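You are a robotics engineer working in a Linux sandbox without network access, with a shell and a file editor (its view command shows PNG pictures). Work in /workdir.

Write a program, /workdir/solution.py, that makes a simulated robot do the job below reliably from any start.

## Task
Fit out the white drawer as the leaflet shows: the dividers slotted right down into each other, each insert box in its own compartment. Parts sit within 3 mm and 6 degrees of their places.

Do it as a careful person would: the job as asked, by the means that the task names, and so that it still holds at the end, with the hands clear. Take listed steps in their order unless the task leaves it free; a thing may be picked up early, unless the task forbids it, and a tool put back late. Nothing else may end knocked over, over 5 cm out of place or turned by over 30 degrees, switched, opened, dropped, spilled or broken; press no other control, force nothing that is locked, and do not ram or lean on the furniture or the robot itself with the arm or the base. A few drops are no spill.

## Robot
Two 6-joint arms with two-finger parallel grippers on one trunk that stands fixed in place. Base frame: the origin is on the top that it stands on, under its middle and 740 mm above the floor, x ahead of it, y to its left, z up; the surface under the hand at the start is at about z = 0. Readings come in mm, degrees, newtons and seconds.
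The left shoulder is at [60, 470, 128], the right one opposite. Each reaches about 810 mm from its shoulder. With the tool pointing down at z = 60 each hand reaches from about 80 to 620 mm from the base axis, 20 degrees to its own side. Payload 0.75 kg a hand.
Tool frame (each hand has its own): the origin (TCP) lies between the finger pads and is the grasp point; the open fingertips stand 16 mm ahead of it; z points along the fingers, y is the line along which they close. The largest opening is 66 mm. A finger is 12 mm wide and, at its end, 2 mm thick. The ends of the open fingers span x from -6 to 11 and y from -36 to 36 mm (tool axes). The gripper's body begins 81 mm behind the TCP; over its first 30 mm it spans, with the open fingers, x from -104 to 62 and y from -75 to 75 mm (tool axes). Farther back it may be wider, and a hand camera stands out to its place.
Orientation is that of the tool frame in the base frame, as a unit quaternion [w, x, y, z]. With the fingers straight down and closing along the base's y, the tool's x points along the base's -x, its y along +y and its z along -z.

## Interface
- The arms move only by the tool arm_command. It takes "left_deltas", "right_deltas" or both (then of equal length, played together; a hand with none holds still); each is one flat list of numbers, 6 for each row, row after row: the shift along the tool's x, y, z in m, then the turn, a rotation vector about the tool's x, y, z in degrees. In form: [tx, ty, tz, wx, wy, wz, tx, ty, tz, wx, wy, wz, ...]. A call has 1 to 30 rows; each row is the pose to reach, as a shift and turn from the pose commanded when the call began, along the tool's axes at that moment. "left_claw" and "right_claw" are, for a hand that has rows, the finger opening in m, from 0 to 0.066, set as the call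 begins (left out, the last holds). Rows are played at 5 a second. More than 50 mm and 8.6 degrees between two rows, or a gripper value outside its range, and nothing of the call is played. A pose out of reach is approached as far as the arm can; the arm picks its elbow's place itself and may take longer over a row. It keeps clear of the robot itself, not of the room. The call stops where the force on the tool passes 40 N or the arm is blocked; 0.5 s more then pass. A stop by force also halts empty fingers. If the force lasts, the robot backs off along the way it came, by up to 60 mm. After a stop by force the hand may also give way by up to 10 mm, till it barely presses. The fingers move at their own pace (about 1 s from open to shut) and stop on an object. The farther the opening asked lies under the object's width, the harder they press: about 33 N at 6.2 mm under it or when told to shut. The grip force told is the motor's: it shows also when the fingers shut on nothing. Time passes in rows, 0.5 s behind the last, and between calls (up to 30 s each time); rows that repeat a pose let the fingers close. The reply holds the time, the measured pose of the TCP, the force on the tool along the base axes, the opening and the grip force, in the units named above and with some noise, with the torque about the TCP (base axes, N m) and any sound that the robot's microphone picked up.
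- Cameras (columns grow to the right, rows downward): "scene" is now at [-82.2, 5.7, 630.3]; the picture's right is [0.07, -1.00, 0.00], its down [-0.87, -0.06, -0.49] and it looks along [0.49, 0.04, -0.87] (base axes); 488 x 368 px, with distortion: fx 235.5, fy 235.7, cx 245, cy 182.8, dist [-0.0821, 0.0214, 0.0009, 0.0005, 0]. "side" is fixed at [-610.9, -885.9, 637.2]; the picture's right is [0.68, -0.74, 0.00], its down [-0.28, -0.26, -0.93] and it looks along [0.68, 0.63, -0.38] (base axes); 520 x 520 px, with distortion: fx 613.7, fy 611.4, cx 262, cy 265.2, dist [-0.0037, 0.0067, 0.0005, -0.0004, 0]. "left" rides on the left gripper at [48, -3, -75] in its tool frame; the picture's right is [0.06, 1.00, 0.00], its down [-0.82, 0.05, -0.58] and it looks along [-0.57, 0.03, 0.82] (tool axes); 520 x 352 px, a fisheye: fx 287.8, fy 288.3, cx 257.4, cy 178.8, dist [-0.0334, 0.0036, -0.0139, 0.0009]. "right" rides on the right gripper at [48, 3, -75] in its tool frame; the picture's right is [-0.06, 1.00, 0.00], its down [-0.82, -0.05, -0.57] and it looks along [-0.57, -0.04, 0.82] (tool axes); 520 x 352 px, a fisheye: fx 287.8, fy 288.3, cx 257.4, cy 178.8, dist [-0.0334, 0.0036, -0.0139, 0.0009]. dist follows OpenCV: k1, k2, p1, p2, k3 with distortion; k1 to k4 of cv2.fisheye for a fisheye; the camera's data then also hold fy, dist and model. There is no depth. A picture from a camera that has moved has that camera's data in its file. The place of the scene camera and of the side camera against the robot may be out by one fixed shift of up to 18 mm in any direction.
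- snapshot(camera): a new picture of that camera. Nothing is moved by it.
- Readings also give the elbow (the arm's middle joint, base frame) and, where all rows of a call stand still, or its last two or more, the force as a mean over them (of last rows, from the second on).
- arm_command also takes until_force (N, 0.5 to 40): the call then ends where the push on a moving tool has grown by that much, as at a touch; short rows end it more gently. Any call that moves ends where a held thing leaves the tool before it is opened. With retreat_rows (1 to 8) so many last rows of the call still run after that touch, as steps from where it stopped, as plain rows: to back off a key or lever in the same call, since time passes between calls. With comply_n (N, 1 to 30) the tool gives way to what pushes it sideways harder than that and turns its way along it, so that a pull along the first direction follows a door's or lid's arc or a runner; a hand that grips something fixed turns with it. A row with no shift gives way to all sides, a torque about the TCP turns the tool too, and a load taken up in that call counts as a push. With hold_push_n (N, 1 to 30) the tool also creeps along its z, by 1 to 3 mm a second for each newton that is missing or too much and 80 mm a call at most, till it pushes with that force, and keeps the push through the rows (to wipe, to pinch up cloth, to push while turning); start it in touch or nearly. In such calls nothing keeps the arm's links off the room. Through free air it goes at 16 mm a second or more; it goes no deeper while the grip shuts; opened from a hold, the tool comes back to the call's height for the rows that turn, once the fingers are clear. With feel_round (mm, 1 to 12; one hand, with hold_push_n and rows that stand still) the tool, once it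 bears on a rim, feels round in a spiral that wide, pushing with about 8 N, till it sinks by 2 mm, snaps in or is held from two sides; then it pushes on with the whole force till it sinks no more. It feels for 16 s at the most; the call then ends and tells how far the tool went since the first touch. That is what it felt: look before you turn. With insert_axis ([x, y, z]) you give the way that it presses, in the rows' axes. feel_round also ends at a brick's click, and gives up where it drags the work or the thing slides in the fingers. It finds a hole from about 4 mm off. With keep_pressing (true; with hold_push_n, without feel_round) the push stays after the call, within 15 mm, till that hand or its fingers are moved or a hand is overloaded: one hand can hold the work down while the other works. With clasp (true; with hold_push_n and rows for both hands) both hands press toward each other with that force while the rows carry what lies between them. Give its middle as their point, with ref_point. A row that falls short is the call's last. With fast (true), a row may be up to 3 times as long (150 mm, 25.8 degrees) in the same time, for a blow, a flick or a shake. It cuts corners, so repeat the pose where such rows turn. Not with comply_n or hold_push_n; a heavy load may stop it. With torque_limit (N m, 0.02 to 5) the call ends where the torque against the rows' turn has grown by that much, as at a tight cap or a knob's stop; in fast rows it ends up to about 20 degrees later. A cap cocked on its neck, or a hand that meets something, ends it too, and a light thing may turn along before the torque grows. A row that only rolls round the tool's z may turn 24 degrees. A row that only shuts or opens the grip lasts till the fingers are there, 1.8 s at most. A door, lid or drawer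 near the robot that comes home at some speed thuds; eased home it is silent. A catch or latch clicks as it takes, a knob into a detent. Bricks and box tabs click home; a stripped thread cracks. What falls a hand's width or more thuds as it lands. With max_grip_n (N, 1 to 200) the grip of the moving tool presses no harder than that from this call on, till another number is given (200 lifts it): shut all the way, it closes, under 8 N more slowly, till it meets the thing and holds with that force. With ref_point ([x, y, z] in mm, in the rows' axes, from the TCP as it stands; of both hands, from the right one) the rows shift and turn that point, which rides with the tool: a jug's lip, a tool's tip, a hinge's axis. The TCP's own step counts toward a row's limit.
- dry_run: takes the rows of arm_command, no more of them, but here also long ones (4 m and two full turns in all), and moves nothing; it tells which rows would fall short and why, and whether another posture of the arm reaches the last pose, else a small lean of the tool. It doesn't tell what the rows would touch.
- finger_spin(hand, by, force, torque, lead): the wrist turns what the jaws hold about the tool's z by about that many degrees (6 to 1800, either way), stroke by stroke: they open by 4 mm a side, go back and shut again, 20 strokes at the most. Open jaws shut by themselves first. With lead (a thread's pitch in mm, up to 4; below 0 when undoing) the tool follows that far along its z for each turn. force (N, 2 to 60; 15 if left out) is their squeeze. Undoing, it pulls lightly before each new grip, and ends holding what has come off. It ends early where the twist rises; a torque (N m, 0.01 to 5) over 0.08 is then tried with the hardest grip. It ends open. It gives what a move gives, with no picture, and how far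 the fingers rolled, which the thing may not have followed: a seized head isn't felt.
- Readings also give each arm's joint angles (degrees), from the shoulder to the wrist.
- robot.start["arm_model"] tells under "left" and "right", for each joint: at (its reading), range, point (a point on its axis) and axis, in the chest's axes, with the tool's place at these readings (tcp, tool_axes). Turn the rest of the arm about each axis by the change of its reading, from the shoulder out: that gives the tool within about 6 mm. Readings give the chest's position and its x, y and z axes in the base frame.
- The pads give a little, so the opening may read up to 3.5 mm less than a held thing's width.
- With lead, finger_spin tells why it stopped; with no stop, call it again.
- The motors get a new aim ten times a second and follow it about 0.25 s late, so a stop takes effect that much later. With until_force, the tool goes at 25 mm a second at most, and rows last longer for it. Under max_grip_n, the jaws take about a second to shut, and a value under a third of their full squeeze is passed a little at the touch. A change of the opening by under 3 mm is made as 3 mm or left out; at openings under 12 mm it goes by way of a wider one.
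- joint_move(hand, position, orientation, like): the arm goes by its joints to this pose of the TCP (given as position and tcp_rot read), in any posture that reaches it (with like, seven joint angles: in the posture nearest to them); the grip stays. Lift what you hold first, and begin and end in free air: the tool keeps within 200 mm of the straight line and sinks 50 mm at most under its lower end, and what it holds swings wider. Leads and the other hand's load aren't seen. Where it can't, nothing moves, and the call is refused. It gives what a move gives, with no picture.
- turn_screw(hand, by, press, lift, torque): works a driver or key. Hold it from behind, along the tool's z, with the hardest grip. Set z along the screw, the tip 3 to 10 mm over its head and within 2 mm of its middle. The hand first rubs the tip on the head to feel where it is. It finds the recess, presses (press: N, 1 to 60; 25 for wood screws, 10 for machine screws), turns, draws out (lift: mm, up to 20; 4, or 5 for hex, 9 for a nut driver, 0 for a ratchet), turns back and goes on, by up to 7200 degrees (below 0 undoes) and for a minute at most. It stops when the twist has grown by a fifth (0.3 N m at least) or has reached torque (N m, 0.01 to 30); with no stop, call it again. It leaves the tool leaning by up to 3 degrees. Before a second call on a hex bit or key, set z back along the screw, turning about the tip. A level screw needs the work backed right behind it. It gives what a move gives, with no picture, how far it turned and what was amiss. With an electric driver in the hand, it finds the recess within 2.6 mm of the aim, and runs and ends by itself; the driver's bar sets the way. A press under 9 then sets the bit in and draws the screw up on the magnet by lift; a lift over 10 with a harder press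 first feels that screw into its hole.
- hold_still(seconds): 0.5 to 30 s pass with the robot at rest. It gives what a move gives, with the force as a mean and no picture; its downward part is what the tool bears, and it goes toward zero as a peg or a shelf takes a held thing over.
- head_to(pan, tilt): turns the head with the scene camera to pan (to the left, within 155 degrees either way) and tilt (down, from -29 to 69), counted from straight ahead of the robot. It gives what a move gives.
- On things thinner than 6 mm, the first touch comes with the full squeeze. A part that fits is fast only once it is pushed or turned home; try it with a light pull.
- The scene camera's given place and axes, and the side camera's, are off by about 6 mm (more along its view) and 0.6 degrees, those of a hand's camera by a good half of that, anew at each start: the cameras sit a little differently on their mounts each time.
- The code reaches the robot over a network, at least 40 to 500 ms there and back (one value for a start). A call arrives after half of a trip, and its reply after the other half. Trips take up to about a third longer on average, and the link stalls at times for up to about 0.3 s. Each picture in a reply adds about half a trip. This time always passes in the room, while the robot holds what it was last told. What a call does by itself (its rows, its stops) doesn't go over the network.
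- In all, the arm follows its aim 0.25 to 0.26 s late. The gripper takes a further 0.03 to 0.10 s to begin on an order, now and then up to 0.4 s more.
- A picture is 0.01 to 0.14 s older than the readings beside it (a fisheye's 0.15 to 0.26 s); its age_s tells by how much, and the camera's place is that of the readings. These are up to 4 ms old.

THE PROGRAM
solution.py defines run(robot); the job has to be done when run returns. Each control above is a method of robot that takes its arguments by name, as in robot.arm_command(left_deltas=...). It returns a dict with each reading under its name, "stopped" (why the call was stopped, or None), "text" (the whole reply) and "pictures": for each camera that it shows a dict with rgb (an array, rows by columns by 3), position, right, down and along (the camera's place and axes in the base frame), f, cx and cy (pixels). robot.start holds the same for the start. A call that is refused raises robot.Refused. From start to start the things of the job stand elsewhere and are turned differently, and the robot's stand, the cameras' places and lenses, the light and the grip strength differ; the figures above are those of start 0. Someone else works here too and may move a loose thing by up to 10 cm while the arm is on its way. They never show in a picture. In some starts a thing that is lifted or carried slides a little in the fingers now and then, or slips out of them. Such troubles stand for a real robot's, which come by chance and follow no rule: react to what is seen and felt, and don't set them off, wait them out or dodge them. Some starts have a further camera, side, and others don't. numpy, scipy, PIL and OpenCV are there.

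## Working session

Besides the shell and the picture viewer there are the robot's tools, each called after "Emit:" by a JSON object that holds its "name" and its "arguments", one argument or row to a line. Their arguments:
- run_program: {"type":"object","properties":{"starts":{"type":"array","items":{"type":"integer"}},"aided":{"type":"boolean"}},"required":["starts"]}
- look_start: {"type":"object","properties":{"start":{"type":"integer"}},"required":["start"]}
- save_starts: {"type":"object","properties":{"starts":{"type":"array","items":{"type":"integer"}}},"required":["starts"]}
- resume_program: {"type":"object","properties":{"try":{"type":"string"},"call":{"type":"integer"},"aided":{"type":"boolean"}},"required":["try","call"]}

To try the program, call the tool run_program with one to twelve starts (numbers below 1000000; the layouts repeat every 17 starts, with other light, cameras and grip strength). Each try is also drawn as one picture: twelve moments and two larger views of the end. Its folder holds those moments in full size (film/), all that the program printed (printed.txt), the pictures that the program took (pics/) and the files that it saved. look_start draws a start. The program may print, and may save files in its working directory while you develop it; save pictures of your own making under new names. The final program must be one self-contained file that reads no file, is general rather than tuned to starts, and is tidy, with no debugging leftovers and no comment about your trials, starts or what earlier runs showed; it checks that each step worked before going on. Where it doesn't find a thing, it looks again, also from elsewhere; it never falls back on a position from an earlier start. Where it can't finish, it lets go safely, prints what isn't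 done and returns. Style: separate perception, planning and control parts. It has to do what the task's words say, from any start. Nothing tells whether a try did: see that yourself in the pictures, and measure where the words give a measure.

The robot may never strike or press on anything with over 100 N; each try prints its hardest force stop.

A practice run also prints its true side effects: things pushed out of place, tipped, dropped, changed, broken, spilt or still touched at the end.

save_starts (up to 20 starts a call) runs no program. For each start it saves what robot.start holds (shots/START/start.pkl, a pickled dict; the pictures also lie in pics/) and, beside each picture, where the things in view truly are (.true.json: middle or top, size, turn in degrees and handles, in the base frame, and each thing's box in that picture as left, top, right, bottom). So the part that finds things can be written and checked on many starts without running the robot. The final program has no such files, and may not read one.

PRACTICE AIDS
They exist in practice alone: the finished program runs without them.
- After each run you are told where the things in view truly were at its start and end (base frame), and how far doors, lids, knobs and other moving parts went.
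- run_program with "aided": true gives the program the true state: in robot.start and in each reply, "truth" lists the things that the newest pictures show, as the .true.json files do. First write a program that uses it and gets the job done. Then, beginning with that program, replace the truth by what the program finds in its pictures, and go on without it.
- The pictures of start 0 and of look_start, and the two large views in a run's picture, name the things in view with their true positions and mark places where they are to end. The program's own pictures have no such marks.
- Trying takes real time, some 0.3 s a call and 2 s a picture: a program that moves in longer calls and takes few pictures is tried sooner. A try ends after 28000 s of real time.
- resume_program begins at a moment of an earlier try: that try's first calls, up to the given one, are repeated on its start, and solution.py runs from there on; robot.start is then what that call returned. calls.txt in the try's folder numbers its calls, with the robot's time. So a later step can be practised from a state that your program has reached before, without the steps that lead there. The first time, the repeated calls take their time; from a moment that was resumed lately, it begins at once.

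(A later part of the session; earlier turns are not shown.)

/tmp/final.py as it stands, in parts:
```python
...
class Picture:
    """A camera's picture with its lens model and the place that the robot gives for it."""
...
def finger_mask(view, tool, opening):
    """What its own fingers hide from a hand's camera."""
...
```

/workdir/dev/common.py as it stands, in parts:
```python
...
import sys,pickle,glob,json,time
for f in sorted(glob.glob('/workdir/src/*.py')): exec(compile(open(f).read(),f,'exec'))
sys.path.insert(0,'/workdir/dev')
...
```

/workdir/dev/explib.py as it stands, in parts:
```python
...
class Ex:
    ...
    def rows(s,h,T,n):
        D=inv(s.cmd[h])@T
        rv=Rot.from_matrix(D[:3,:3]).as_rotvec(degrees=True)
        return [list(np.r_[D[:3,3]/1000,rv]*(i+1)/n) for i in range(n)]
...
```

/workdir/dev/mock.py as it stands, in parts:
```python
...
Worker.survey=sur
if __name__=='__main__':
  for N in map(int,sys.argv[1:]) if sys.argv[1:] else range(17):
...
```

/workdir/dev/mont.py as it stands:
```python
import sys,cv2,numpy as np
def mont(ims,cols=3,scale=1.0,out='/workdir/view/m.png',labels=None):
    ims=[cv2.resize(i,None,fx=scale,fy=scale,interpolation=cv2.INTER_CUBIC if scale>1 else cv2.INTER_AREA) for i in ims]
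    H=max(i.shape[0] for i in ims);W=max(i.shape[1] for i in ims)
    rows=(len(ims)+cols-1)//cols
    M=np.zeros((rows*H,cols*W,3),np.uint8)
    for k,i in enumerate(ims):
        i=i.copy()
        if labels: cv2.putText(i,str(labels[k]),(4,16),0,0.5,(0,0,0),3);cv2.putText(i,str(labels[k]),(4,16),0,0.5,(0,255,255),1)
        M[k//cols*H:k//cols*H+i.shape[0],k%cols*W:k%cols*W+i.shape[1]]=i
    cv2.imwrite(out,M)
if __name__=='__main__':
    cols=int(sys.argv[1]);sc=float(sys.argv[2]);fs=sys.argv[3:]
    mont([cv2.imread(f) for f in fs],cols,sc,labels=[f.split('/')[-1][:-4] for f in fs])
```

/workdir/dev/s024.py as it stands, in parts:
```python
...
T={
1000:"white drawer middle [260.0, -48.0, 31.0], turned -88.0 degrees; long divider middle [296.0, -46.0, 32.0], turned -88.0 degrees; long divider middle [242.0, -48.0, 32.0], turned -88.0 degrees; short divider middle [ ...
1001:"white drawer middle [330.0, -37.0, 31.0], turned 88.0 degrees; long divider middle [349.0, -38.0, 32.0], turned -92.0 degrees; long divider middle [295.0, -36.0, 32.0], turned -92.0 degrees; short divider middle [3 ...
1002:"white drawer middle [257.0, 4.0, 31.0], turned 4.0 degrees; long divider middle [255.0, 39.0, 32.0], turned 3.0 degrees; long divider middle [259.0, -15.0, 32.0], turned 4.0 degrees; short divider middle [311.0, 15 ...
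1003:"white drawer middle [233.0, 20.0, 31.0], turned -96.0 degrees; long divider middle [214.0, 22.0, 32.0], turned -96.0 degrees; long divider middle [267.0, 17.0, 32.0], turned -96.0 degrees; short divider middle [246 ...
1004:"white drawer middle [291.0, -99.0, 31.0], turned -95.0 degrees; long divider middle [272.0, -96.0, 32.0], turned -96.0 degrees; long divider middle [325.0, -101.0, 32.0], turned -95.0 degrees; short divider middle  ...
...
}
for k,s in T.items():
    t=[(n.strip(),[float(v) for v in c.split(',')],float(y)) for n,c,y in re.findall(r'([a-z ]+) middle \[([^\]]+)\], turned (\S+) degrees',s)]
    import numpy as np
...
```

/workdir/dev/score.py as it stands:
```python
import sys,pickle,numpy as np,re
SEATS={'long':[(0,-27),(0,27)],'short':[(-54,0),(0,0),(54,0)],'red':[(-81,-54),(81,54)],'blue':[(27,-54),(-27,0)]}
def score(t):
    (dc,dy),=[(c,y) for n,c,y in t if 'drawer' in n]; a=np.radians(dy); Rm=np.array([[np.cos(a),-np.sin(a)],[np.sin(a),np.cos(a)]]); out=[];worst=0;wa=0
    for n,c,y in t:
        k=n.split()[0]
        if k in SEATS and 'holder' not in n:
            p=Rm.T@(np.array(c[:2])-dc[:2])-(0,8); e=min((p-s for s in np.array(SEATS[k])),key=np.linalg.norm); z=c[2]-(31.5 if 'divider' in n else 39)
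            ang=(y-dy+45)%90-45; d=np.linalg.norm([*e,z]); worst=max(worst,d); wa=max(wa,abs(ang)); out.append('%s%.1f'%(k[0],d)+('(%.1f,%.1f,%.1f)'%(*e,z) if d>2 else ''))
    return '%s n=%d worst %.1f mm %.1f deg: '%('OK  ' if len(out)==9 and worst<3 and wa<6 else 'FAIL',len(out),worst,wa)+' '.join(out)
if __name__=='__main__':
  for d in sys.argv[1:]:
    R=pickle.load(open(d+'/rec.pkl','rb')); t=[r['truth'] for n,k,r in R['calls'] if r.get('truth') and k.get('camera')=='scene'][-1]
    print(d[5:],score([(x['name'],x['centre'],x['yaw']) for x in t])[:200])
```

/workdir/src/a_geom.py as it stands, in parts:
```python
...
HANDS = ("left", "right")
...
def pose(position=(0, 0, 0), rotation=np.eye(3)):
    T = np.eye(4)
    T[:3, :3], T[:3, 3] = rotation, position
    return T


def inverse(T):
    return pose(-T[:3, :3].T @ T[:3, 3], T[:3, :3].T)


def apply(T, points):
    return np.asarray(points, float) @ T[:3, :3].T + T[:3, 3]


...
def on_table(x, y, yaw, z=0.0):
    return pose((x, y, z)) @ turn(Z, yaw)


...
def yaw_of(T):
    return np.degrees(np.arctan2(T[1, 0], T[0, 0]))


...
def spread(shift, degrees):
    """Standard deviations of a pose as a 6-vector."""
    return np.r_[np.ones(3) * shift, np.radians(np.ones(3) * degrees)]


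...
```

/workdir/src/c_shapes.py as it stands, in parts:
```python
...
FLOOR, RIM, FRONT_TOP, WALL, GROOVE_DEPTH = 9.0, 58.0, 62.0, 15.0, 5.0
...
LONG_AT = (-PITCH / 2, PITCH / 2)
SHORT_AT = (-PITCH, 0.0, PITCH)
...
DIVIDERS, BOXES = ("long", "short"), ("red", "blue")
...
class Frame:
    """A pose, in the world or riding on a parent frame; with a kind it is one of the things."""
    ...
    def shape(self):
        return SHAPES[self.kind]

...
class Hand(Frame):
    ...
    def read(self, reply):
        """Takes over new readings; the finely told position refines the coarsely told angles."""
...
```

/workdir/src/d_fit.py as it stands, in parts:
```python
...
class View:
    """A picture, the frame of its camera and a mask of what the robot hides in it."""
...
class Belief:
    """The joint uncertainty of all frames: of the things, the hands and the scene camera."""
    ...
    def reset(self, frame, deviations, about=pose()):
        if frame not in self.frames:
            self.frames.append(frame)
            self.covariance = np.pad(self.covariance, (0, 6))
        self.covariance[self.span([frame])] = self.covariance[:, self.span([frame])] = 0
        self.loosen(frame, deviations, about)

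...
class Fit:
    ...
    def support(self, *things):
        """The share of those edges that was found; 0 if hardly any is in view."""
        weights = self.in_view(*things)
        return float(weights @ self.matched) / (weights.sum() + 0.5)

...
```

```bash
cd /workdir && python3 dev/score.py runs/02[0-3]* 2>&1 | cut -c1-190; cat src/d*.py
```

```text
020_start123 FAIL n=9 worst 359.9 mm 42.0 deg: l228.1(-215.0,-75.2,13.5) l282.0(-278.1,-46.6,-2.5) s237.8(231.1,-56.2,-2.5) s208.2(207.9,-11.7,-2.5) s187.6(184.7,32.8,-2.5) r241.5(-201.7,132
020_start210 FAIL n=9 worst 367.6 mm 43.0 deg: l243.9(-62.8,235.6,-6.5) l210.4(-30.2,207.3,19.5) s253.3(4.2,-253.3,-2.5) s272.3(-3.0,-272.3,-2.5) s290.6(-11.2,-290.3,-2.5) r278.6(0.6,278.4,-
020_start211 FAIL n=9 worst 461.9 mm 25.0 deg: l168.3(-165.2,26.3,18.5) l0.9 s226.3(218.9,-57.5,-2.5) s240.6(240.3,-11.7,-2.5) s263.8(261.8,33.0,-2.5) r362.3(-178.5,315.1,-9.0) r223.6(157.5,
020_start212 FAIL n=9 worst 348.9 mm 44.0 deg: l265.3(6.3,-265.2,-2.5) l201.2(-39.8,-197.0,8.5) s287.5(77.5,276.8,-2.5) s278.4(27.2,277.1,-2.5) s279.3(-22.9,278.3,-2.5) r303.7(-228.4,-200.0,
020_start213 FAIL n=9 worst 387.8 mm 44.0 deg: l0.8 l0.8 s1.3 s1.2 s1.6 r359.6(-126.0,336.7,-9.0) r148.4(143.5,-36.9,-9.0) b387.8(322.0,215.9,-9.0) b192.3(-173.5,82.5,-9.0)
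020_start214 FAIL n=9 worst 384.7 mm 35.0 deg: l1.5 l1.4 s1.0 s1.0 s1.0 r257.3(-244.5,79.7,-9.0) r137.4(134.7,-25.8,-9.0) b384.7(361.5,131.2,-9.0) b195.6(-192.3,34.8,-9.0)
020_start215 FAIL n=9 worst 322.1 mm 44.0 deg: l0.5 l0.5 s0.6 s1.4 s0.7 r114.2(-82.8,-76.7,-17.0) r105.3(104.6,7.8,-9.0) b322.1(257.7,193.1,-9.0) b224.9(-223.8,19.9,-9.0)
020_start216 FAIL n=9 worst 388.7 mm 23.0 deg: l1.1 l1.4 s244.6(-219.3,107.5,13.5) s1.2 s0.6 r283.9(220.3,-178.9,-9.0) r167.3(-167.0,-4.1,-9.0) b388.7(-341.8,-184.9,-9.0) b164.7(144.7,-78.2,
020_start217 FAIL n=9 worst 373.2 mm 26.0 deg: l1.1 l1.1 s2.1(-2.0,-0.0,0.5) s2.3(-2.0,-1.0,0.5) s2.1(-2.0,0.0,0.5) r293.1(-261.0,133.0,-9.0) r85.7(6.0,85.0,-9.0) b373.2(315.0,200.0,-9.0) b2
020_start218 FAIL n=9 worst 377.7 mm 37.0 deg: l377.7(-360.7,-108.5,-28.5) l1.2 s201.5(179.2,-92.2,-2.5) s179.9(175.0,-42.0,-2.5) s170.8(170.7,7.2,-2.5) r219.4(-192.1,105.6,-9.0) r120.6(111.
020_start219 FAIL n=9 worst 319.3 mm 29.0 deg: l319.3(218.9,230.8,-28.5) l0.5 s291.9(-186.3,224.8,-2.5) s258.4(-189.6,175.6,-2.5) s230.1(-192.8,125.5,-2.5) r310.1(235.1,-202.1,-9.0) r110.3(-
020_start220 FAIL n=9 worst 335.7 mm 40.0 deg: l165.2(-14.1,164.5,-6.5) l245.9(56.2,237.7,-28.5) s245.7(-68.2,-236.0,-2.5) s255.3(-22.4,-254.3,-2.5) s273.7(24.5,-272.6,-2.5) r204.1(37.6,200.
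Traceback (most recent call last):
  File "/workdir/dev/score.py", line 13, in <module>
    R=pickle.load(open(d+'/rec.pkl','rb')); t=[r['truth'] for n,k,r in R['calls'] if r.get('truth') and k.get('camera')=='scene'][-1]
                                              ~~~~~~~~~~~~~~~~~~~~~~~~~~~~~~~~~~~~~~~~~~~~~~~~~~~~~~~~~~~~~~~~~~~~~~~~~~~~~~~~~~~^^^^
IndexError: list index out of range


# ======================================================================
# Perception: fitting the things' edges to pictures
# ======================================================================

TELLING = np.array([1.0, 1.0, 0.2])       # how much each of the LOOKS tells; brightness changes with the light


def looks_of(rgb):
    """Warmth, redness and log brightness, as in LOOKS."""
    r, g, b = np.moveaxis(np.maximum(rgb, 0), -1, 0)
    return np.stack([(r - b) / (r + b + 12), (r - g) / (r + g + 12), np.log((r + g + b) / 3 + 12)], -1)


def unshaded(looks):
    """The looks less the warmth and redness that shade brings with it."""
    return looks + looks[..., 2:] * np.float32((0.15, 0.055, 0))


def correlate(seen, shown, drawn, region):
    """Slides drawn layers, within a region, over seen ones, where shown: their likeness and overlap at each shift."""
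    def total(a, b):
        return cv2.matchTemplate(np.float32(shown * a), np.float32(region * b), cv2.TM_CCORR)

    overlap = total(1, 1) + 1
    both = seen_only = drawn_only = 0
    for a, b in zip(seen, drawn):
        sum_a, sum_b = total(a, 1), total(1, b)
        both = both + total(a, b) - sum_a * sum_b / overlap
        seen_only = seen_only + total(a * a, 1) - sum_a ** 2 / overlap
        drawn_only = drawn_only + total(1, b * b) - sum_b ** 2 / overlap
    return both / (np.sqrt(np.maximum(seen_only * drawn_only, 0)) * 0.8 + 0.2 * drawn_only + 0.05), overlap


class View:
    """A picture, the frame of its camera and a mask of what the robot hides in it."""

    def __init__(self, picture, camera, hidden=None):
        self.picture, self.camera = picture, camera
        self.hidden = np.zeros(picture.rgb.shape[:2], np.uint8) if hidden is None else hidden
        self._coarse = {}

    def project(self, points):
        return self.picture.project(apply(inverse(self.camera.world), points))

    def shows(self, pixels):
        return self.picture.covers(pixels) & (sample(self.hidden, pixels, cv2.INTER_NEAREST) == 0)

    def trace(self, things, pixels):
        """Distance, surface and face number (-1: none of the things) seen at pixels."""
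        C = self.camera.world
        rays = self.picture.rays(pixels).reshape(-1, 3) @ C[:3, :3].T
        distance, surface, face = np.full(len(rays), np.inf), np.full(len(rays), TABLE), np.full(len(rays), -1)
        for number, thing in enumerate(things):
            T = inverse(thing.world)
            d, s, f = thing.shape.cast(apply(T, C[:3, 3]), rays @ T[:3, :3].T)
            first = d < distance
            distance[first], surface[first], face[first] = d[first], s[first], 3 * number + f[first]
        return [a.reshape(pixels.shape[:-1]) for a in (distance, surface, face)]

    def across(self, points, tangents, grain):
        """Pixels of edge points, a step across the edge at each, and the steps that a mm along each axis makes.

        A step is a pixel long or, close to the camera, `grain` mm.
        """
        pixels = self.project(points)
        slope = np.stack([self.project(points + 0.1 * axis) - pixels for axis in (X, Y, Z)], -1) / 0.1
        along = unit(np.einsum("nij,nj->ni", slope, tangents))
        normals = np.c_[along[:, 1], -along[:, 0]]
        gain = np.einsum("ni,nij->nj", normals, slope)
        length = np.maximum(np.linalg.norm(gain, axis=1) * grain, 1.0)[:, None]
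        return pixels, normals * length, gain / length

    def slopes(self, frame, points, gain, owners):
        """How far the owners' points move in the picture (by gain) with each unknown of a frame."""
        T = frame.world
        rides = {owner: owner.rides_on(frame) - self.camera.rides_on(frame) for owner in set(owners)}
        gain = gain @ T[:3, :3] * np.array([rides[owner] for owner in owners])[:, None]
        return np.hstack([gain, np.cross(apply(inverse(T), points), gain)]) @ frame.basis()

    def on_level(self, pixels, height):
        """The points at a height that are seen at pixels."""
        C = self.camera.world
        rays = self.picture.rays(pixels) @ C[:3, :3].T
        return C[:3, 3] + rays * (height - C[2, 3]) / np.minimum(rays[..., 2:], -1e-3)

    def coarse(self, scale):
        """Pixels, looks and validity of the picture at a coarser scale."""
        if scale not in self._coarse:
            size = self.picture.size // scale
            pixels = (np.stack(np.meshgrid(*map(np.arange, size)), -1) + 0.5) * scale - 0.5
            looks = looks_of(cv2.resize(self.picture.rgb, tuple(size), interpolation=cv2.INTER_AREA))
            self._coarse[scale] = pixels, looks - np.median(looks, (0, 1)), self.shows(pixels).astype(np.float32)
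        return self._coarse[scale]

    def match_colours(self, things, tracked, reach, scale):
        """Slides the drawn colours of the tracked things over the picture: best likeness and its shift."""
        pixels, seen, shown = self.coarse(scale)
        corners = self.project(np.vstack([apply(thing.world, thing.shape.corners) for thing in tracked])) / scale
        margin = 4 + 0.1 * np.ptp(corners, axis=0)
        (left, top), (right, bottom) = np.clip([corners.min(0) - margin, corners.max(0) + margin],
                                               0, shown.shape[::-1]).astype(int)
        if min(right - left, bottom - top) < 3:
            return 0.0, np.zeros(2)
        _, surface, face = self.trace(things, pixels[top:bottom, left:right])
        mine = np.isin(face // 3, [things.index(thing) for thing in tracked]).astype(np.uint8)
        if not mine.any():
            return 0.0, np.zeros(2)
        region = cv2.dilate(mine, np.ones((7, 7), np.uint8)).astype(np.float32)
        pad = reach // scale
        window = np.s_[top:bottom + 2 * pad, left:right + 2 * pad]
        seen, drawn = (np.moveaxis(unshaded(looks) * TELLING, -1, 0) for looks in (seen, LOOKS[surface]))
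        *seen, shown = (np.pad(layer, pad)[window] for layer in (*seen, shown))
        score, overlap = correlate(seen, shown, drawn, region)
        score *= (overlap / overlap.max()) ** 0.15
        return score.max(), (np.array(np.unravel_index(score.argmax(), score.shape))[::-1] - pad) * scale


class Probes:
    """Short scan lines across the edges that a view should show, and the edges found along them."""

    STEP = 0.5        # px between the readings of a scan line

    def __init__(self, view, points, tangents, owners, expected, leeway, trust, reach, grain=0.0):
        self.view, self.points, self.owners, self.trust = view, points, owners, trust
        self.pixels, self.normals, self.gain = view.across(points, tangents, grain)
        self.contrast = np.linalg.norm(expected * TELLING, axis=1) > 0.1
        self._scan(expected, leeway, reach)

    def _scan(self, expected, leeway, reach):
        s = np.arange(-reach - 2, reach + 2.01, self.STEP)
        line = self.pixels[:, None] + self.normals[:, None] * s[:, None]
        aside = self.normals[:, None, ::-1] * (1, -1)
        rgb = np.mean([sample(self.view.picture.rgb, line + k * aside, cv2.INTER_CUBIC) for k in (-1.2, 0, 1.2)], 0)
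        slope = ndimage.gaussian_filter1d(rgb, 1.2, 1, order=1) / self.STEP
        strength = np.linalg.norm(slope @ np.array([(0.25, 0.25, 0.25), (1, 0, -1), (0.5, -0.5, 0)]).T, axis=-1)
        before, here, after = strength[:, 3:-5], strength[:, 4:-4], strength[:, 5:-3]
        peak = (here > before) & (here >= after)
        self.found = s[4:-4] + peak * self.STEP * 0.5 * (after - before) / np.maximum(2 * here - before - after, 1e-6)
        looks = looks_of(rgb)
        change = looks[:, 7:-1] - looks[:, 1:-7]
        likeness = np.exp(-0.5 * ((unshaded(change - expected[:, None]) / leeway[:, None]) ** 2).sum(-1))
        clarity = here / (rgb[:, 4:-4].mean(-1) + 40)
        shown = self.view.shows(line)
        self.quality = peak * likeness * clarity ** 2 / (clarity ** 2 + 0.06 ** 2) * shown[:, 4:-4]


def probe_things(view, things, tracked, reach):
    """Probes on the visible edges of the tracked things, or None; the other things only hide them."""
    ends = np.concatenate([apply(thing.world, thing.shape.edges) for thing in tracked])
    owners = np.concatenate([[thing] * len(thing.shape.edges) for thing in tracked])
    pixels, spacing = view.project(ends), 5.0 if view.picture.fisheye else 3.0
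    counts = np.minimum(np.linalg.norm(pixels[:, 1] - pixels[:, 0], axis=1) / spacing + 0.3, 80).astype(int)
    edge = np.repeat(np.arange(len(ends)), counts)
    share = (np.arange(len(edge)) - (np.cumsum(counts) - counts)[edge] + 0.5) / counts[edge]
    run = ends[edge, 1] - ends[edge, 0]
    points, tangents = ends[edge, 0] + run * share[:, None], unit(run)
    grain = np.array([owner.shape.grain for owner in owners])[edge]
    pixels, normals, _ = view.across(points, tangents, grain)
    keep = np.flatnonzero(view.shows(pixels))
    if len(keep):
        distance = np.linalg.norm(points[keep] - view.camera.world[:3, 3], axis=1)
        keep = keep[view.trace(things, pixels[keep])[0] > distance - 0.5]
    if not len(keep):
        return None
    sides = np.array([-2.2, -0.3, 0.3, 2.2])[:, None, None]
    _, surface, face = view.trace(things, pixels[keep] + normals[keep] * sides)
    looks = LOOKS[surface]
    inner, outer = looks[2] - looks[1], looks[3] - looks[0]
    clean = (surface[0] == surface[1]) & (surface[2] == surface[3]) & (face[0] == face[1]) & (face[2] == face[3])
    stark = (inner[:, 0] * outer[:, 0] > 0.01) & (np.abs(outer[:, 0] - inner[:, 0]) < 1.2 * np.abs(inner[:, 0]))
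    trust = np.where(stark, np.where(clean, 1.0, 0.4), 0.25 * (clean & (face[1] % 3 != face[2] % 3)))
    trust /= 1 + np.bincount(edge[keep], trust > 0)[edge[keep]] / 12
    used = trust > 0
    if not used.any():
        return None
    leeway = np.where((surface == PAPER).any(0)[:, None], (0.12, 0.08, 1.0), (0.06, 0.045, 1.0)) + 0.45 * np.abs(outer)
    leeway[(np.abs(looks[..., 1]) > 0.2).all(0), :2] += 0.2        # strong colours change with the light
    keep = keep[used]
    bulges = np.concatenate([thing.shape.bulges @ thing.world[:3, :3].T for thing in tracked])[edge[keep]]
    outward = unit(np.cross(tangents[keep], points[keep] - view.camera.world[:3, 3]))
    jut = (outward * bulges).sum(1)
    worn = (jut - np.clip(jut, -1, 1)) * [owner.shape.rounding for owner in owners[edge[keep]]]
    return Probes(view, points[keep] - outward * worn[:, None], tangents[keep], owners[edge[keep]],
                  outer[used], leeway[used], trust[used], reach, grain[keep])


class Belief:
    """The joint uncertainty of all frames: of the things, the hands and the scene camera."""

    def __init__(self):
        self.frames, self.covariance = [], np.zeros((0, 0))

    def span(self, frames):
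        return np.concatenate([6 * self.frames.index(frame) + np.arange(6) for frame in frames])

    def doubt(self, *frames):
        return self.covariance[np.ix_(self.span(frames), self.span(frames))]

    def loosen(self, frame, deviations, about=pose()):
        """Adds uncertainty, given in the axes of a pose `about` within the frame."""
        R, lever = about[:3, :3], np.cross(about[:3, 3], about[:3, :3].T).T
        moves = np.block([[R, lever], [np.zeros((3, 3)), R]]) * deviations
        self.covariance[np.ix_(self.span([frame]), self.span([frame]))] += moves @ moves.T

    def reset(self, frame, deviations, about=pose()):
        if frame not in self.frames:
            self.frames.append(frame)
            self.covariance = np.pad(self.covariance, (0, 6))
        self.covariance[self.span([frame])] = self.covariance[:, self.span([frame])] = 0
        self.loosen(frame, deviations, about)

    def save(self):
        return self.covariance.copy(), [(frame, dict(vars(frame))) for frame in self.frames]

    def restore(self, saved):
        self.covariance, self.frames = saved[0].copy(), [frame for frame, _ in saved[1]]
        for frame, state in saved[1]:
            vars(frame).update(state)

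    def fit(self, views, things, tracked, reaches, slide=0):
        """Fits the tracked things in the views and passes what that tells on to all other frames.

        With `slide` (px), the things' colours are first slid onto those in each picture.
        """
        riders = list(tracked) + [view.camera for view in views]
        involved = [frame for frame in self.frames if any(rider.rides_on(frame) for rider in riders)]
        fit = Fit(involved, self.doubt(*involved))
        for view in views if slide else ():
            fit.slide(view, tracked[0], view.match_colours(things, tracked, slide, 4 if slide > 20 else 2)[1])
        fit.run(lambda reach: [probe_things(view, things, tracked, reach) for view in views], reaches)
        gain = np.linalg.solve(fit.prior, self.covariance[self.span(involved)]).T
        for frame, step in zip(self.frames, (gain @ fit.moved).reshape(-1, 6)):
            if frame not in involved:
                frame.correct(step)
        self.covariance = self.covariance - gain @ (fit.prior - fit.covariance) @ gain.T
        self.covariance = (self.covariance + self.covariance.T) / 2
        return fit


class Fit:
    """Corrects frames, within their prior covariance, so that predicted edges meet pictured ones."""

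    NOISE = 0.35      # px
    CLUTTER = 0.06    # an edge of less quality than this counts as not found

    def __init__(self, frames, prior):
        self.frames, self.prior, self.covariance = frames, prior, prior
        self.moved, self.score, self.probes = np.zeros(len(prior)), 0.0, []
        self.owners = self.matched = self.trust = np.zeros(0)

    def slide(self, view, thing, shift):
        """The likeliest correction that shifts a thing so in a picture."""
        middle = np.tile(thing.middle, (2, 1))
        gain = np.stack([view.project(middle[0] + axis) - view.project(middle[0]) for axis in (X, Y, Z)], -1)
        J = np.hstack([view.slopes(frame, middle, gain, [thing, thing]) for frame in self.frames])
        self._correct(self.prior @ J.T @ np.linalg.solve(J @ self.prior @ J.T + 2 * np.eye(2), shift))

    def run(self, probe, reaches):
        """`probe(reach)` gives the Probes for the frames as they stand."""
        for reach in reaches:
            self.probes = [p for p in probe(reach) if p]
            if self.probes:
                self._improve(reach)
        return self

    def in_view(self, *things):
        """The weight of each probe on a clear edge of the things, or of any thing."""
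        return self.trust * np.array([not things or owner in things for owner in self.owners], bool)

    def support(self, *things):
        """The share of those edges that was found; 0 if hardly any is in view."""
        weights = self.in_view(*things)
        return float(weights @ self.matched) / (weights.sum() + 0.5)

    def evidence(self):
        """What the edges found say for the fit, less what those not found say against it."""
        return float(self.trust @ (3.0 * self.matched - 2))

    def _correct(self, step):
        self.moved = self.moved + step
        for frame, part in zip(self.frames, step.reshape(-1, 6)):
            frame.correct(part)

    def _improve(self, reach):
        J = np.block([[p.view.slopes(frame, p.points, p.gain, p.owners) for frame in self.frames] for p in self.probes])
        quality, found, trust, contrast, self.owners = (np.concatenate([getattr(p, name) for p in self.probes])
                                                        for name in ("quality", "found", "trust", "contrast", "owners"))
        stiffness = np.linalg.inv(self.prior)
        best = np.argsort(-quality, 1)[:, :max(3, int(reach * 0.6))]
        quality, found = np.take_along_axis(quality, best, 1), np.take_along_axis(found, best, 1)

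        def settle(step, widths):
            for width in widths:
                pull = quality * np.exp(-0.5 * np.minimum(((found - (J @ step)[:, None]) / width) ** 2, 60))
                match, pull = pull.max(1), pull ** 2
                aim = (pull * found).sum(1) / np.maximum(pull.sum(1), 1e-30)
                weight = trust * match / (match + 2 * self.CLUTTER) / max(self.NOISE, width / 2) ** 2
                information = J.T * weight @ J + stiffness
                step = np.linalg.solve(information, J.T @ (weight * aim) - stiffness @ self.moved)
            total = step + self.moved
            return trust @ np.log1p(match / self.CLUTTER) - 0.5 * total @ stiffness @ total, step, information, match

        results = [settle(np.zeros(len(self.prior)), np.geomspace(reach / 2, 0.7, 10))]
        if reach > 5:
            guesses = self._guesses(J, quality, found, trust, reach)
            results += [settle(step, np.geomspace(2.5, 0.7, 7)) for step in guesses]
        self.score, step, information, match = max(results, key=lambda result: result[0])
        self.covariance = np.linalg.inv(information)
        self.matched, self.trust = match > self.CLUTTER, trust * contrast
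        self._correct(step)

    def _guesses(self, J, quality, found, trust, reach):
        """The most promising of many steps drawn from the frames' uncertainty."""
        draws = np.random.default_rng(0).standard_normal((100 * reach, len(J.T))) @ np.linalg.cholesky(self.prior).T
        shifts = draws @ J.T
        scale = min(1.0, 0.55 * reach / max(shifts.std(), 1e-6))
        grid = np.arange(-reach - 6, reach + 7)
        table = (quality[..., None] * np.exp(-0.5 * ((found[..., None] - grid) / 2.0) ** 2)).max(1)
        cells = np.clip(np.rint(shifts * scale - grid[0]).astype(int), 0, len(grid) - 1)
        scores = np.log1p(table / (3 * self.CLUTTER))[np.arange(len(J)), cells] @ trust
        return draws[np.argsort(-scores)[:reach]] * scale
```

```bash
cd /workdir && cat src/b*.py && ls dev && ls runs/024_start1006/pics | tail -40 | tr '\n' ' '; ls runs/024_start1006/pics | wc -l; cat runs/024_start1006/pics/424_left.json; echo; ls runs/024_start1006/pics/*.png | wc -l;  ls runs/023_start238/pics/*.png | wc -l; ls -d runs/01[5-9]* runs/021* | tr '\n' ' '; nproc
```

```text
# ======================================================================
# Perception: pictures
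# ======================================================================

class Picture:
    """A camera's picture with its lens model and the place that the robot gives for it."""

    FIELD = 1.03      # radians from the axis; beyond it a fisheye's picture is black

    def __init__(self, data):
        self.rgb = np.asarray(data["rgb"], np.float32)
        self.size = np.array(self.rgb.shape[1::-1])
        self.focal = np.array([data["f"], data.get("fy", data["f"])])
        self.centre = np.array([data["cx"], data["cy"]])
        self.dist = np.asarray(data.get("dist", np.zeros(5)), float)
        self.fisheye = data.get("model") == "fisheye"
        u, _, vt = np.linalg.svd(np.c_[data["right"], data["down"], data["along"]])
        self.given = pose(data["position"], u @ vt)

    def project(self, points):
        """Pixels of points given in the camera's frame."""
        k = self.dist
        if self.fisheye:
            radius = np.maximum(np.hypot(points[..., 0], points[..., 1]), 1e-9)
            angle = np.arctan2(radius, points[..., 2])
            a = np.minimum(angle, 1.2) ** 2
            scale = angle * (1 + a * (k[0] + a * (k[1] + a * (k[2] + a * k[3])))) / radius
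            return points[..., :2] * scale[..., None] * self.focal + self.centre
        x, y = np.moveaxis(points[..., :2] / np.maximum(points[..., 2:], 1.0), -1, 0)
        r = np.minimum(x * x + y * y, 4.0)
        scale = 1 + r * (k[0] + r * (k[1] + r * k[4]))
        return np.stack([x * scale + 2 * k[2] * x * y + k[3] * (r + 2 * x * x),
                         y * scale + 2 * k[3] * x * y + k[2] * (r + 2 * y * y)], -1) * self.focal + self.centre

    def rays(self, pixels):
        """Unit directions, in the camera's frame, through pixels."""
        flat = (np.asarray(pixels, float).reshape(-1, 1, 2) - self.centre) / self.focal
        undistort = cv2.fisheye.undistortPoints if self.fisheye else cv2.undistortPoints
        flat = undistort(flat, np.eye(3), self.dist).reshape(np.shape(pixels))
        return unit(np.concatenate([flat, np.ones_like(flat[..., :1])], -1))

    def covers(self, pixels, margin=2):
        inside = np.all((pixels >= margin) & (pixels <= self.size - 1 - margin), -1)
        if self.fisheye:
            inside &= np.linalg.norm(pixels - self.centre, axis=-1) < self.FIELD * self.focal[0] * 0.94 - margin
        return inside


def sample(image, pixels, method=cv2.INTER_LINEAR):
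    """Values of an image at pixels (any leading shape)."""
    shape = pixels.shape[:-1]
    count = int(np.prod(shape))
    grid = np.zeros((count // 512 + 1, 512, 2), np.float32)
    grid.reshape(-1, 2)[:count] = pixels.reshape(-1, 2)
    values = cv2.remap(image, grid, None, method, borderMode=cv2.BORDER_REPLICATE)
    return values.reshape((-1,) + image.shape[2:])[:count].reshape(shape + image.shape[2:])
a1.py
a2.py
a3.py
a4.py
b.sh
common.py
e1.py
e2.py
e3.py
e4.py
ed.py
explib.py
f1.py
f2.py
final.sh
fing.py
fing2.py
flat.py
g2.py
geo.py
i1.py
joints.py
k1.py
k2.py
lag.py
lag2.py
lag3.py
lay.py
mock.py
mont.py
mounts.pkl
p1.py
p2.py
r1.py
r2.py
replay.py
s024.py
s1.py
s10.py
s11.py
s2.py
s3.py
s4.py
s5.py
s6.py
s7.py
s8.py
s9.py
score.py
sheet.png
stats.py
suffix.py
sum.py
sweep.pkl
t1.py
t2.py
t3.py
t4.py
t5.py
t6.py
t7.py
t8.py
tt.py
x1.py
x_drop.py
x_drop2.py
x_dry.py
388_right.json 388_right.png 392_right.json 392_right.png 395_right.json 395_right.png 396_right.json 396_right.png 398_left.json 398_left.png 399_right.json 399_right.png 400_left.json 400_left.png 402_right.json 402_right.png 403_left.json 403_left.png 405_right.json 405_right.png 406_left.json 406_left.png 409_right.json 409_right.png 410_left.json 410_left.png 412_right.json 412_right.png 413_left.json 413_left.png 417_right.json 417_right.png 418_left.json 418_left.png 421_right.json 421_right.png 424_left.json 424_left.png 426_scene.json 426_scene.png 400
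{"position": [148.4, 204.2, 179.8], "right": [0.476, 0.8792, -0.0197], "down": [0.5863, -0.3006, 0.7523], "along": [0.6554, -0.3697, -0.6586], "f": 287.8, "cx": 257.4, "cy": 178.8, "fy": 288.3, "dist": [-0.0334, 0.0036, -0.0139, 0.0009], "model": "fisheye", "age_s": 0.196}
200
237
runs/017_start116 runs/017_start117 runs/017_start139 runs/017_start148 runs/017_start149 runs/017_start36 runs/018_start105 runs/018_start116 runs/018_start117 runs/018_start123 runs/018_start139 runs/018_start143 runs/018_start149 runs/018_start36 runs/019_start105 runs/019_start116 runs/019_start123 runs/019_start200 runs/019_start201 runs/019_start202 runs/019_start203 runs/019_start204 runs/019_start205 runs/019_start206 runs/019_start207 runs/019_start208 runs/021_start3 2
```

```bash
cd /workdir && cat dev/common.py | head -40; cat > dev/measure.py <<'EOF'
"""Offline: fit drawer + parts in the last close views of a run; print each part's offset from its place."""
import sys,glob,json,re,pickle,os
sys.path.insert(0,'/workdir/dev')
exec(''.join(open(f).read() for f in sorted(glob.glob('/workdir/src/*.py'))))
def note(*a): pass
note_fit=note
np.set_printoptions(suppress=True,precision=1,linewidth=200)
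PLAN={'red':[(-81,-54),(81,54)],'blue':[(27,-54),(-27,0)]}
def load(f):
    d=json.load(open(f[:-4]+'.json')); d['rgb']=cv2.imread(f)[...,::-1]; return Picture(d)
def mount(name):
    s=1 if name=='left' else -1
    u,_,vt=np.linalg.svd(np.c_[(0.06*s,1,0),(-0.82,0.05*s,-0.58),(-0.57,0.035*s,0.82)]); return pose((48,-3*s,-75),u@vt)
def measure(d,centre,yaw,draw=None):
    drawer=Frame(on_table(centre[0],centre[1],yaw)@pose((0,8,0)),kind='drawer'); b=Belief(); b.reset(drawer,spread(0.01,0.01))
    seats=[('long',pose((0,y,FLOOR))) for y in LONG_AT]+[('short',on_table(x,0,90,FLOOR)) for x in SHORT_AT]+[(k,pose((x,y,FLOOR))) for k in PLAN for x,y in PLAN[k]]
    parts=[Frame(s.copy(),drawer,k) for k,s in seats]; things=[drawer]+parts
    for p in parts: b.reset(p,spread(0.3,0.3))
    views=[]
    for n in HANDS:
        pic=load(sorted(glob.glob(d+'/pics/*_%s.png'%n))[-1]); cam=Frame(pic.given); b.reset(cam,spread(8,3)); v=View(pic,cam)
        v.hidden|=cv2.dilate(finger_mask(v,pic.given@inverse(mount(n)),66),np.ones((15,15),np.uint8)); views.append(v)
        b.fit([v],things,things,(14,10,4,3),slide=60)
        b.reset(cam,spread(2,0.5))
    for p in parts: b.reset(p,spread((3,3,0.2),(0.3,0.3,2)) if p.kind in BOXES else spread((2,2,0.5),(1,0.3,0.5)))
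    fit=b.fit(views,things,things,(7,4,3,3,3))
    out=[]
    for p,(k,s) in zip(parts,seats):
        m=p.shape.extent.mean(0); out.append((k,s[:2,3],apply(p.local,m)-apply(s,m),yaw_of(inverse(s)@p.local),fit.support(p)))
    return out,fit.support()
def truth_offsets(t):
    (dc,dy),=[(c,y) for n,c,y in t if 'drawer' in n]; D=on_table(dc[0],dc[1],dy)@pose((0,8,0))
    return dc,dy,[(n.split()[0],apply(inverse(D),c)[:2]) for n,c,y in t if 'divider' in n or 'box' in n]
def report(d,t):
    dc,dy,tr=truth_offsets(t); out,sup=measure(d,dc,dy); rows=[]; s=''
    for k,seat,e,a,su in out:
        te=min((p-seat for kk,p in tr if kk==k),key=np.linalg.norm); rows.append((k,seat,e,a,te))
        s+=' %s%.1f'%(k[0],np.linalg.norm(e))+('(%.1f,%.1f|%.1f,%.1f)'%(*e[:2],*te) if k in BOXES else '')
    print(d[5:],'sup %.2f worst %.1f ang %.1f:'%(sup,max(np.linalg.norm(r[2]) for r in rows),max(abs(r[3]) for r in rows))+s,flush=True); return rows
if __name__=='__main__':
    allrows={}
    for d in sys.argv[1:]:
        if os.path.exists(d+'/rec.pkl'):
            R=pickle.load(open(d+'/rec.pkl','rb')); t=[r['truth'] for n,k,r in R['calls'] if r.get('truth') and k.get('camera')=='scene'][-1]
            t=[(x['name'],x['centre'],x['yaw']) for x in t]
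        else:
            t=[(n.strip(),np.array([float(v) for v in c.split(',')]),float(y)) for n,c,y in re.findall(r'([a-z ]+) middle \[([^\]]+)\], turned (\S+) degrees',open(d+'/end.txt').read())]
        try: allrows[d]=report(d,t)
        except Exception as e: print(d,repr(e))
    pickle.dump(allrows,open('/tmp/measure.pkl','wb'))
EOF
python3 - <<'EOF'
s=open('/workdir/dev/s024.py').read(); exec(s[s.index('T={'):s.index('for k,s in')])
for k,v in T.items(): open('/workdir/runs/024_start%d/end.txt'%k,'w').write(v)
EOF
python3 dev/measure.py runs/024* runs/023* $(ls -d runs/022* | grep -v 230)
```

```text
import os
os.environ.update(OMP_NUM_THREADS="1",OPENBLAS_NUM_THREADS="1",MKL_NUM_THREADS="1")
import sys,pickle,glob,json,time
for f in sorted(glob.glob('/workdir/src/*.py')): exec(compile(open(f).read(),f,'exec'))
sys.path.insert(0,'/workdir/dev')
from mont import mont
np.set_printoptions(suppress=True,precision=2,linewidth=200)
def reading(r,h):
    q=r[h+'_tcp_rot']
    return pose(np.array(r[h+'_position'],float), Rotation.from_quat([q[1],q[2],q[3],q[0]]).as_matrix())
def start(s): return pickle.load(open(f'/workdir/shots/{s}/start.pkl','rb'))
def truth(s):
    seen={}
    for f in glob.glob(f'/workdir/shots/{s}/pics/*.true.json'):
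        for t in json.load(open(f))['things']: seen[(t['name'],tuple(t['centre']))]=t
    return list(seen.values())
def true_things(tr):
    out=[]
    for t in tr:
        n=t['name'];x,y,z=t['centre'];T=on_table(x,y,t['yaw'])
        if 'drawer' in n: out.append(Frame(T@pose((0,8,0)),kind='drawer'))
        elif 'divider' in n: out.append(Frame(T@pose((0,0,6)),kind=n.split()[0]))
        elif 'box' in n: out.append(Frame(T,kind=n.split()[0]))
        elif 'leaflet' in n: out.append(Frame(T@pose((0,-94,0))@turn(X,-30),kind='leaflet'))
        elif 'holder' in n: out.append(Frame(T,kind='short holder' if 'wide' in n else 'long holder'))
    for t in out:
        if t.kind in HOLDER_SLOTS:
            H=[o for o in out if o.kind==t.kind+' holder'][0]
            t.attach(H); t.local=pose((0,min(HOLDER_SLOTS[t.kind],key=lambda y:abs(y-t.local[1,3])),6))
    return out
def draw(view,things,fit=None,sc=1.2,crop=None):
    im=np.clip(view.picture.rgb[...,::-1],0,255).astype(np.uint8)
    im=cv2.resize(im,None,fx=sc,fy=sc,interpolation=cv2.INTER_CUBIC)
    cs,_=cv2.findContours(view.hidden,cv2.RETR_LIST,cv2.CHAIN_APPROX_SIMPLE)
    cv2.drawContours(im,[((c+.5)*sc).astype(np.int32) for c in cs],-1,(255,128,0),1)
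    def dot(u,c): cv2.circle(im,tuple((((u+.5)*sc-.5)*16).astype(int)),14,c,-1,cv2.LINE_AA,4)
    if fit is None:
        p=probe_things(view,things,things,3)
        if p:
            for u in p.pixels: dot(u,(255,0,255))
024_start1000 sup 0.97 worst 1.6 ang 1.2: l0.7 l0.4 s0.7 s0.6 s0.7 r1.6(1.1,-1.1|0.3,-0.2) r0.6(0.4,-0.4|0.2,0.2) b0.6(-0.3,-0.5|0.4,0.0) b1.2(0.0,-1.2|0.3,-0.1)
024_start1001 sup 0.95 worst 1.5 ang 1.2: l0.5 l0.6 s1.5 s0.6 s0.1 r1.4(0.8,-1.1|0.6,0.2) r1.2(-1.1,-0.5|-1.1,-0.2) b1.4(1.4,0.1|-0.4,0.9) b0.9(0.2,0.5|-0.3,0.1)
024_start1002 sup 0.95 worst 1.7 ang 5.6: l0.4 l0.6 s0.5 s1.5 s0.2 r0.7(0.2,-0.6|0.6,0.5) r1.7(-0.0,-1.7|0.3,-2.5) b1.3(1.0,-0.7|0.7,-2.1) b0.5(0.4,0.3|0.4,-1.1)
024_start1003 sup 0.98 worst 1.3 ang 1.4: l0.4 l0.4 s1.3 s1.2 s0.3 r1.3(0.6,-1.1|1.3,0.4) r1.2(1.1,-0.1|0.9,0.9) b0.0(0.0,0.0|1.9,0.8) b1.2(1.1,-0.5|2.0,0.4)
024_start1004 sup 0.97 worst 1.2 ang 1.5: l0.3 l0.3 s0.7 s0.2 s0.4 r0.7(-0.6,-0.0|-1.4,1.6) r0.9(0.4,0.9|-0.0,-0.7) b0.9(0.8,0.5|0.1,0.2) b1.2(1.1,0.5|0.1,0.7)
024_start1005 sup 0.97 worst 1.4 ang 2.4: l1.4 l0.6 s0.3 s0.5 s0.4 r1.0(-1.0,-0.2|0.8,-0.9) r0.4(-0.3,-0.2|-1.1,0.4) b1.0(0.0,0.9|0.2,1.8) b1.1(-0.6,1.0|-0.5,0.8)
024_start1006 sup 0.96 worst 2.8 ang 0.8: l0.5 l0.4 s1.1 s0.7 s1.1 r2.8(2.2,1.7|3.0,1.3) r1.4(0.6,-1.3|-0.6,-0.7) b0.0(0.0,0.0|-0.6,0.6) b1.9(1.7,0.6|2.4,0.3)
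024_start1007 sup 0.95 worst 1.9 ang 2.2: l0.4 l0.4 s0.8 s0.8 s1.1 r1.9(1.6,1.1|0.9,1.3) r0.7(0.1,-0.6|-0.1,-0.2) b0.6(0.1,0.5|-1.8,0.6) b0.9(0.9,0.3|0.4,-0.8)
024_start1008 sup 0.96 worst 1.6 ang 1.6: l0.9 l0.7 s1.3 s1.1 s1.2 r1.6(0.2,1.5|0.4,0.8) r1.6(-0.7,1.4|-0.8,0.2) b1.0(-1.0,0.2|-0.6,-0.9) b0.8(0.6,-0.4|0.3,-0.1)
024_start1009 sup 0.96 worst 2.6 ang 0.8: l0.3 l0.3 s1.1 s1.0 s0.6 r2.6(2.3,1.1|1.5,2.9) r1.1(1.0,-0.5|-0.0,-0.7) b1.6(1.4,0.7|-1.0,1.1) b0.8(0.6,-0.3|0.2,-0.3)
024_start1010 sup 0.98 worst 2.5 ang 0.8: l0.9 l0.8 s1.2 s1.1 s1.4 r0.8(0.6,-0.1|0.8,-1.4) r2.5(0.3,2.5|0.9,-0.6) b2.0(-1.8,0.8|-1.2,0.4) b0.7(-0.5,0.4|-0.2,0.5)
024_start1011 sup 0.93 worst 1.6 ang 1.2: l0.1 l0.2 s1.1 s0.4 s0.3 r1.6(1.5,0.6|1.9,1.0) r1.6(-0.7,-1.5|-1.2,-1.0) b1.6(-0.4,1.5|0.3,-0.1) b1.3(0.3,1.2|-0.2,0.9)
023_start238 sup 0.98 worst 1.6 ang 1.6: l0.1 l0.2 s1.0 s0.8 s0.5 r1.2(0.9,0.7|1.2,1.4) r0.9(-0.7,0.3|-1.2,1.7) b0.0(0.0,0.0|1.0,-0.3) b1.6(1.4,-0.8|2.0,0.4)
023_start239 sup 0.97 worst 1.8 ang 3.2: l0.6 l0.6 s0.7 s0.5 s0.5 r1.1(0.6,1.0|0.6,0.8) r1.8(1.5,0.9|-0.1,0.3) b1.6(1.6,0.0|2.2,-0.6) b1.0(0.7,-0.6|0.2,-0.3)
023_start240 sup 0.95 worst 1.4 ang 3.5: l0.3 l0.8 s0.4 s0.2 s0.9 r0.5(-0.1,0.4|0.6,0.0) r1.4(-0.0,-1.4|-0.8,-0.5) b1.0(0.2,0.9|0.2,1.8) b0.7(0.2,0.6|0.1,-1.2)
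023_start241 sup 0.97 worst 3.1 ang 1.1: l0.4 l0.3 s1.0 s0.7 s0.9 r3.1(2.2,2.2|2.1,1.1) r0.6(0.5,-0.3|-0.8,0.3) b0.0(0.0,0.0|-0.6,0.6) b1.6(1.6,0.4|1.3,1.1)
023_start242 sup 0.99 worst 1.8 ang 1.3: l0.1 l0.6 s0.6 s1.3 s0.2 r0.7(-0.5,0.3|-1.1,1.2) r0.8(-0.6,0.5|0.9,-0.1) b1.0(0.8,0.4|0.2,0.8) b1.8(1.7,-0.5|1.4,0.2)
023_start243 sup 0.95 worst 1.3 ang 1.4: l0.3 l0.2 s0.8 s0.5 s0.8 r0.6(0.2,-0.5|1.4,0.8) r1.3(-1.2,0.4|-1.7,1.3) b1.3(-1.1,-0.8|0.4,-1.0) b1.1(0.5,-0.9|1.2,-1.1)
023_start245 sup 0.98 worst 1.7 ang 4.1: l1.0 l0.5 s0.5 s0.4 s0.6 r1.5(-0.7,1.3|-0.2,1.6) r1.4(-0.1,1.4|-0.1,0.4) b1.7(-1.0,1.3|-0.2,1.5) b0.9(0.6,0.6|0.8,1.5)
023_start246 sup 0.97 worst 1.9 ang 1.2: l0.1 l0.5 s1.1 s0.5 s0.1 r1.9(0.6,-1.8|0.7,-0.9) r1.6(0.3,-1.5|-1.2,-1.0) b1.4(-0.9,1.1|0.3,-0.1) b1.1(-0.2,1.1|-0.1,1.9)
023_start247 sup 0.97 worst 1.1 ang 2.5: l1.0 l0.8 s0.3 s0.6 s0.7 r0.9(-0.7,0.6|1.2,0.4) r1.0(0.0,1.0|0.1,0.6) b1.0(0.8,0.5|1.2,0.5) b1.1(0.4,1.0|1.1,0.5)
023_start249 sup 0.97 worst 1.7 ang 2.2: l0.2 l0.1 s0.2 s0.7 s0.7 r1.6(-0.0,1.6|-0.7,0.7) r0.8(-0.7,-0.0|-2.1,0.2) b1.7(1.1,-1.3|-0.5,-0.7) b1.6(1.4,0.7|0.5,0.6)
022_start224 sup 0.95 worst 2.1 ang 1.0: l0.6 l0.1 s1.1 s0.9 s1.2 r2.0(0.7,1.8|-0.1,1.8) r2.1(2.0,-0.5|1.2,0.6) b0.0(0.0,0.0|0.4,0.7) b2.0(1.6,1.1|1.3,1.1)
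022_start226 sup 0.97 worst 1.3 ang 3.6: l1.1 l0.2 s0.8 s0.8 s0.9 r1.3(-0.6,1.2|-0.6,0.8) r1.0(0.1,0.9|0.2,-0.8) b1.3(-0.8,1.0|-0.6,0.1) b0.6(0.5,-0.1|0.3,-0.1)
022_start227 sup 0.96 worst 1.6 ang 1.6: l0.7 l1.3 s0.4 s1.6 s0.5 r1.0(0.9,0.3|0.6,0.8) r0.4(-0.2,0.3|-1.0,-0.8) b0.4(0.0,0.3|-0.9,0.1) b1.6(0.7,1.3|1.1,0.8)
022_start228 sup 0.98 worst 2.7 ang 1.7: l0.3 l0.4 s1.1 s0.6 s0.5 r2.7(2.1,1.7|0.8,0.6) r1.5(0.3,-1.5|-0.0,-1.6) b1.5(-0.7,1.3|0.8,1.5) b1.1(1.0,-0.2|0.8,0.5)
022_start229 sup 0.95 worst 2.1 ang 1.1: l0.2 l1.0 s0.9 s1.4 s0.8 r0.7(0.4,0.5|-0.1,1.2) r2.1(-0.1,2.1|0.0,0.9) b0.2(0.1,-0.1|0.3,-0.1) b1.3(-0.9,1.0|-0.1,1.9)
022_start231 sup 0.95 worst 1.7 ang 2.4: l0.2 l0.3 s0.9 s0.7 s1.3 r1.2(1.1,0.3|1.2,1.4) r1.3(-0.9,-0.9|-0.9,-0.4) b1.7(-1.5,0.8|-0.8,1.5) b0.6(0.4,-0.0|0.2,1.5)
022_start232 sup 0.95 worst 2.1 ang 3.0: l0.3 l0.2 s0.4 s1.1 s0.6 r0.8(0.6,0.5|1.3,-0.2) r1.9(-1.0,-1.5|-1.0,-1.7) b1.9(1.8,0.7|1.4,0.4) b2.1(1.7,1.3|1.6,-0.3)
022_start233 sup 0.98 worst 2.0 ang 0.4: l0.7 l1.4 s0.7 s1.1 s1.0 r1.1(0.8,-0.6|0.5,1.1) r1.1(1.1,-0.3|2.3,-1.3) b1.8(-0.1,1.8|0.7,0.5) b2.0(1.6,-1.1|1.3,-1.6)
022_start234 sup 0.98 worst 1.8 ang 3.5: l0.5 l0.7 s1.0 s0.7 s1.0 r1.8(1.8,0.1|1.0,0.0) r0.5(0.3,-0.4|0.0,-1.0) b0.6(-0.0,-0.6|1.0,-1.0) b1.3(-1.0,-0.7|-1.0,0.0)
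022_start235 sup 0.97 worst 1.6 ang 1.2: l0.5 l0.3 s1.2 s0.6 s1.4 r0.8(0.6,0.6|0.4,1.8) r1.6(-0.0,-1.6|0.2,-1.8) b1.2(-1.0,-0.6|0.4,0.0) b1.1(-0.3,-1.0|0.3,-0.1)
022_start236 sup 0.95 worst 2.2 ang 1.6: l0.4 l0.8 s2.2 s0.7 s0.2 r0.6(-0.3,-0.4|0.6,0.2) r0.1(-0.0,0.1|0.9,-0.1) b0.9(0.7,0.5|0.6,0.9) b1.0(-1.0,-0.1|-0.3,-0.9)
```

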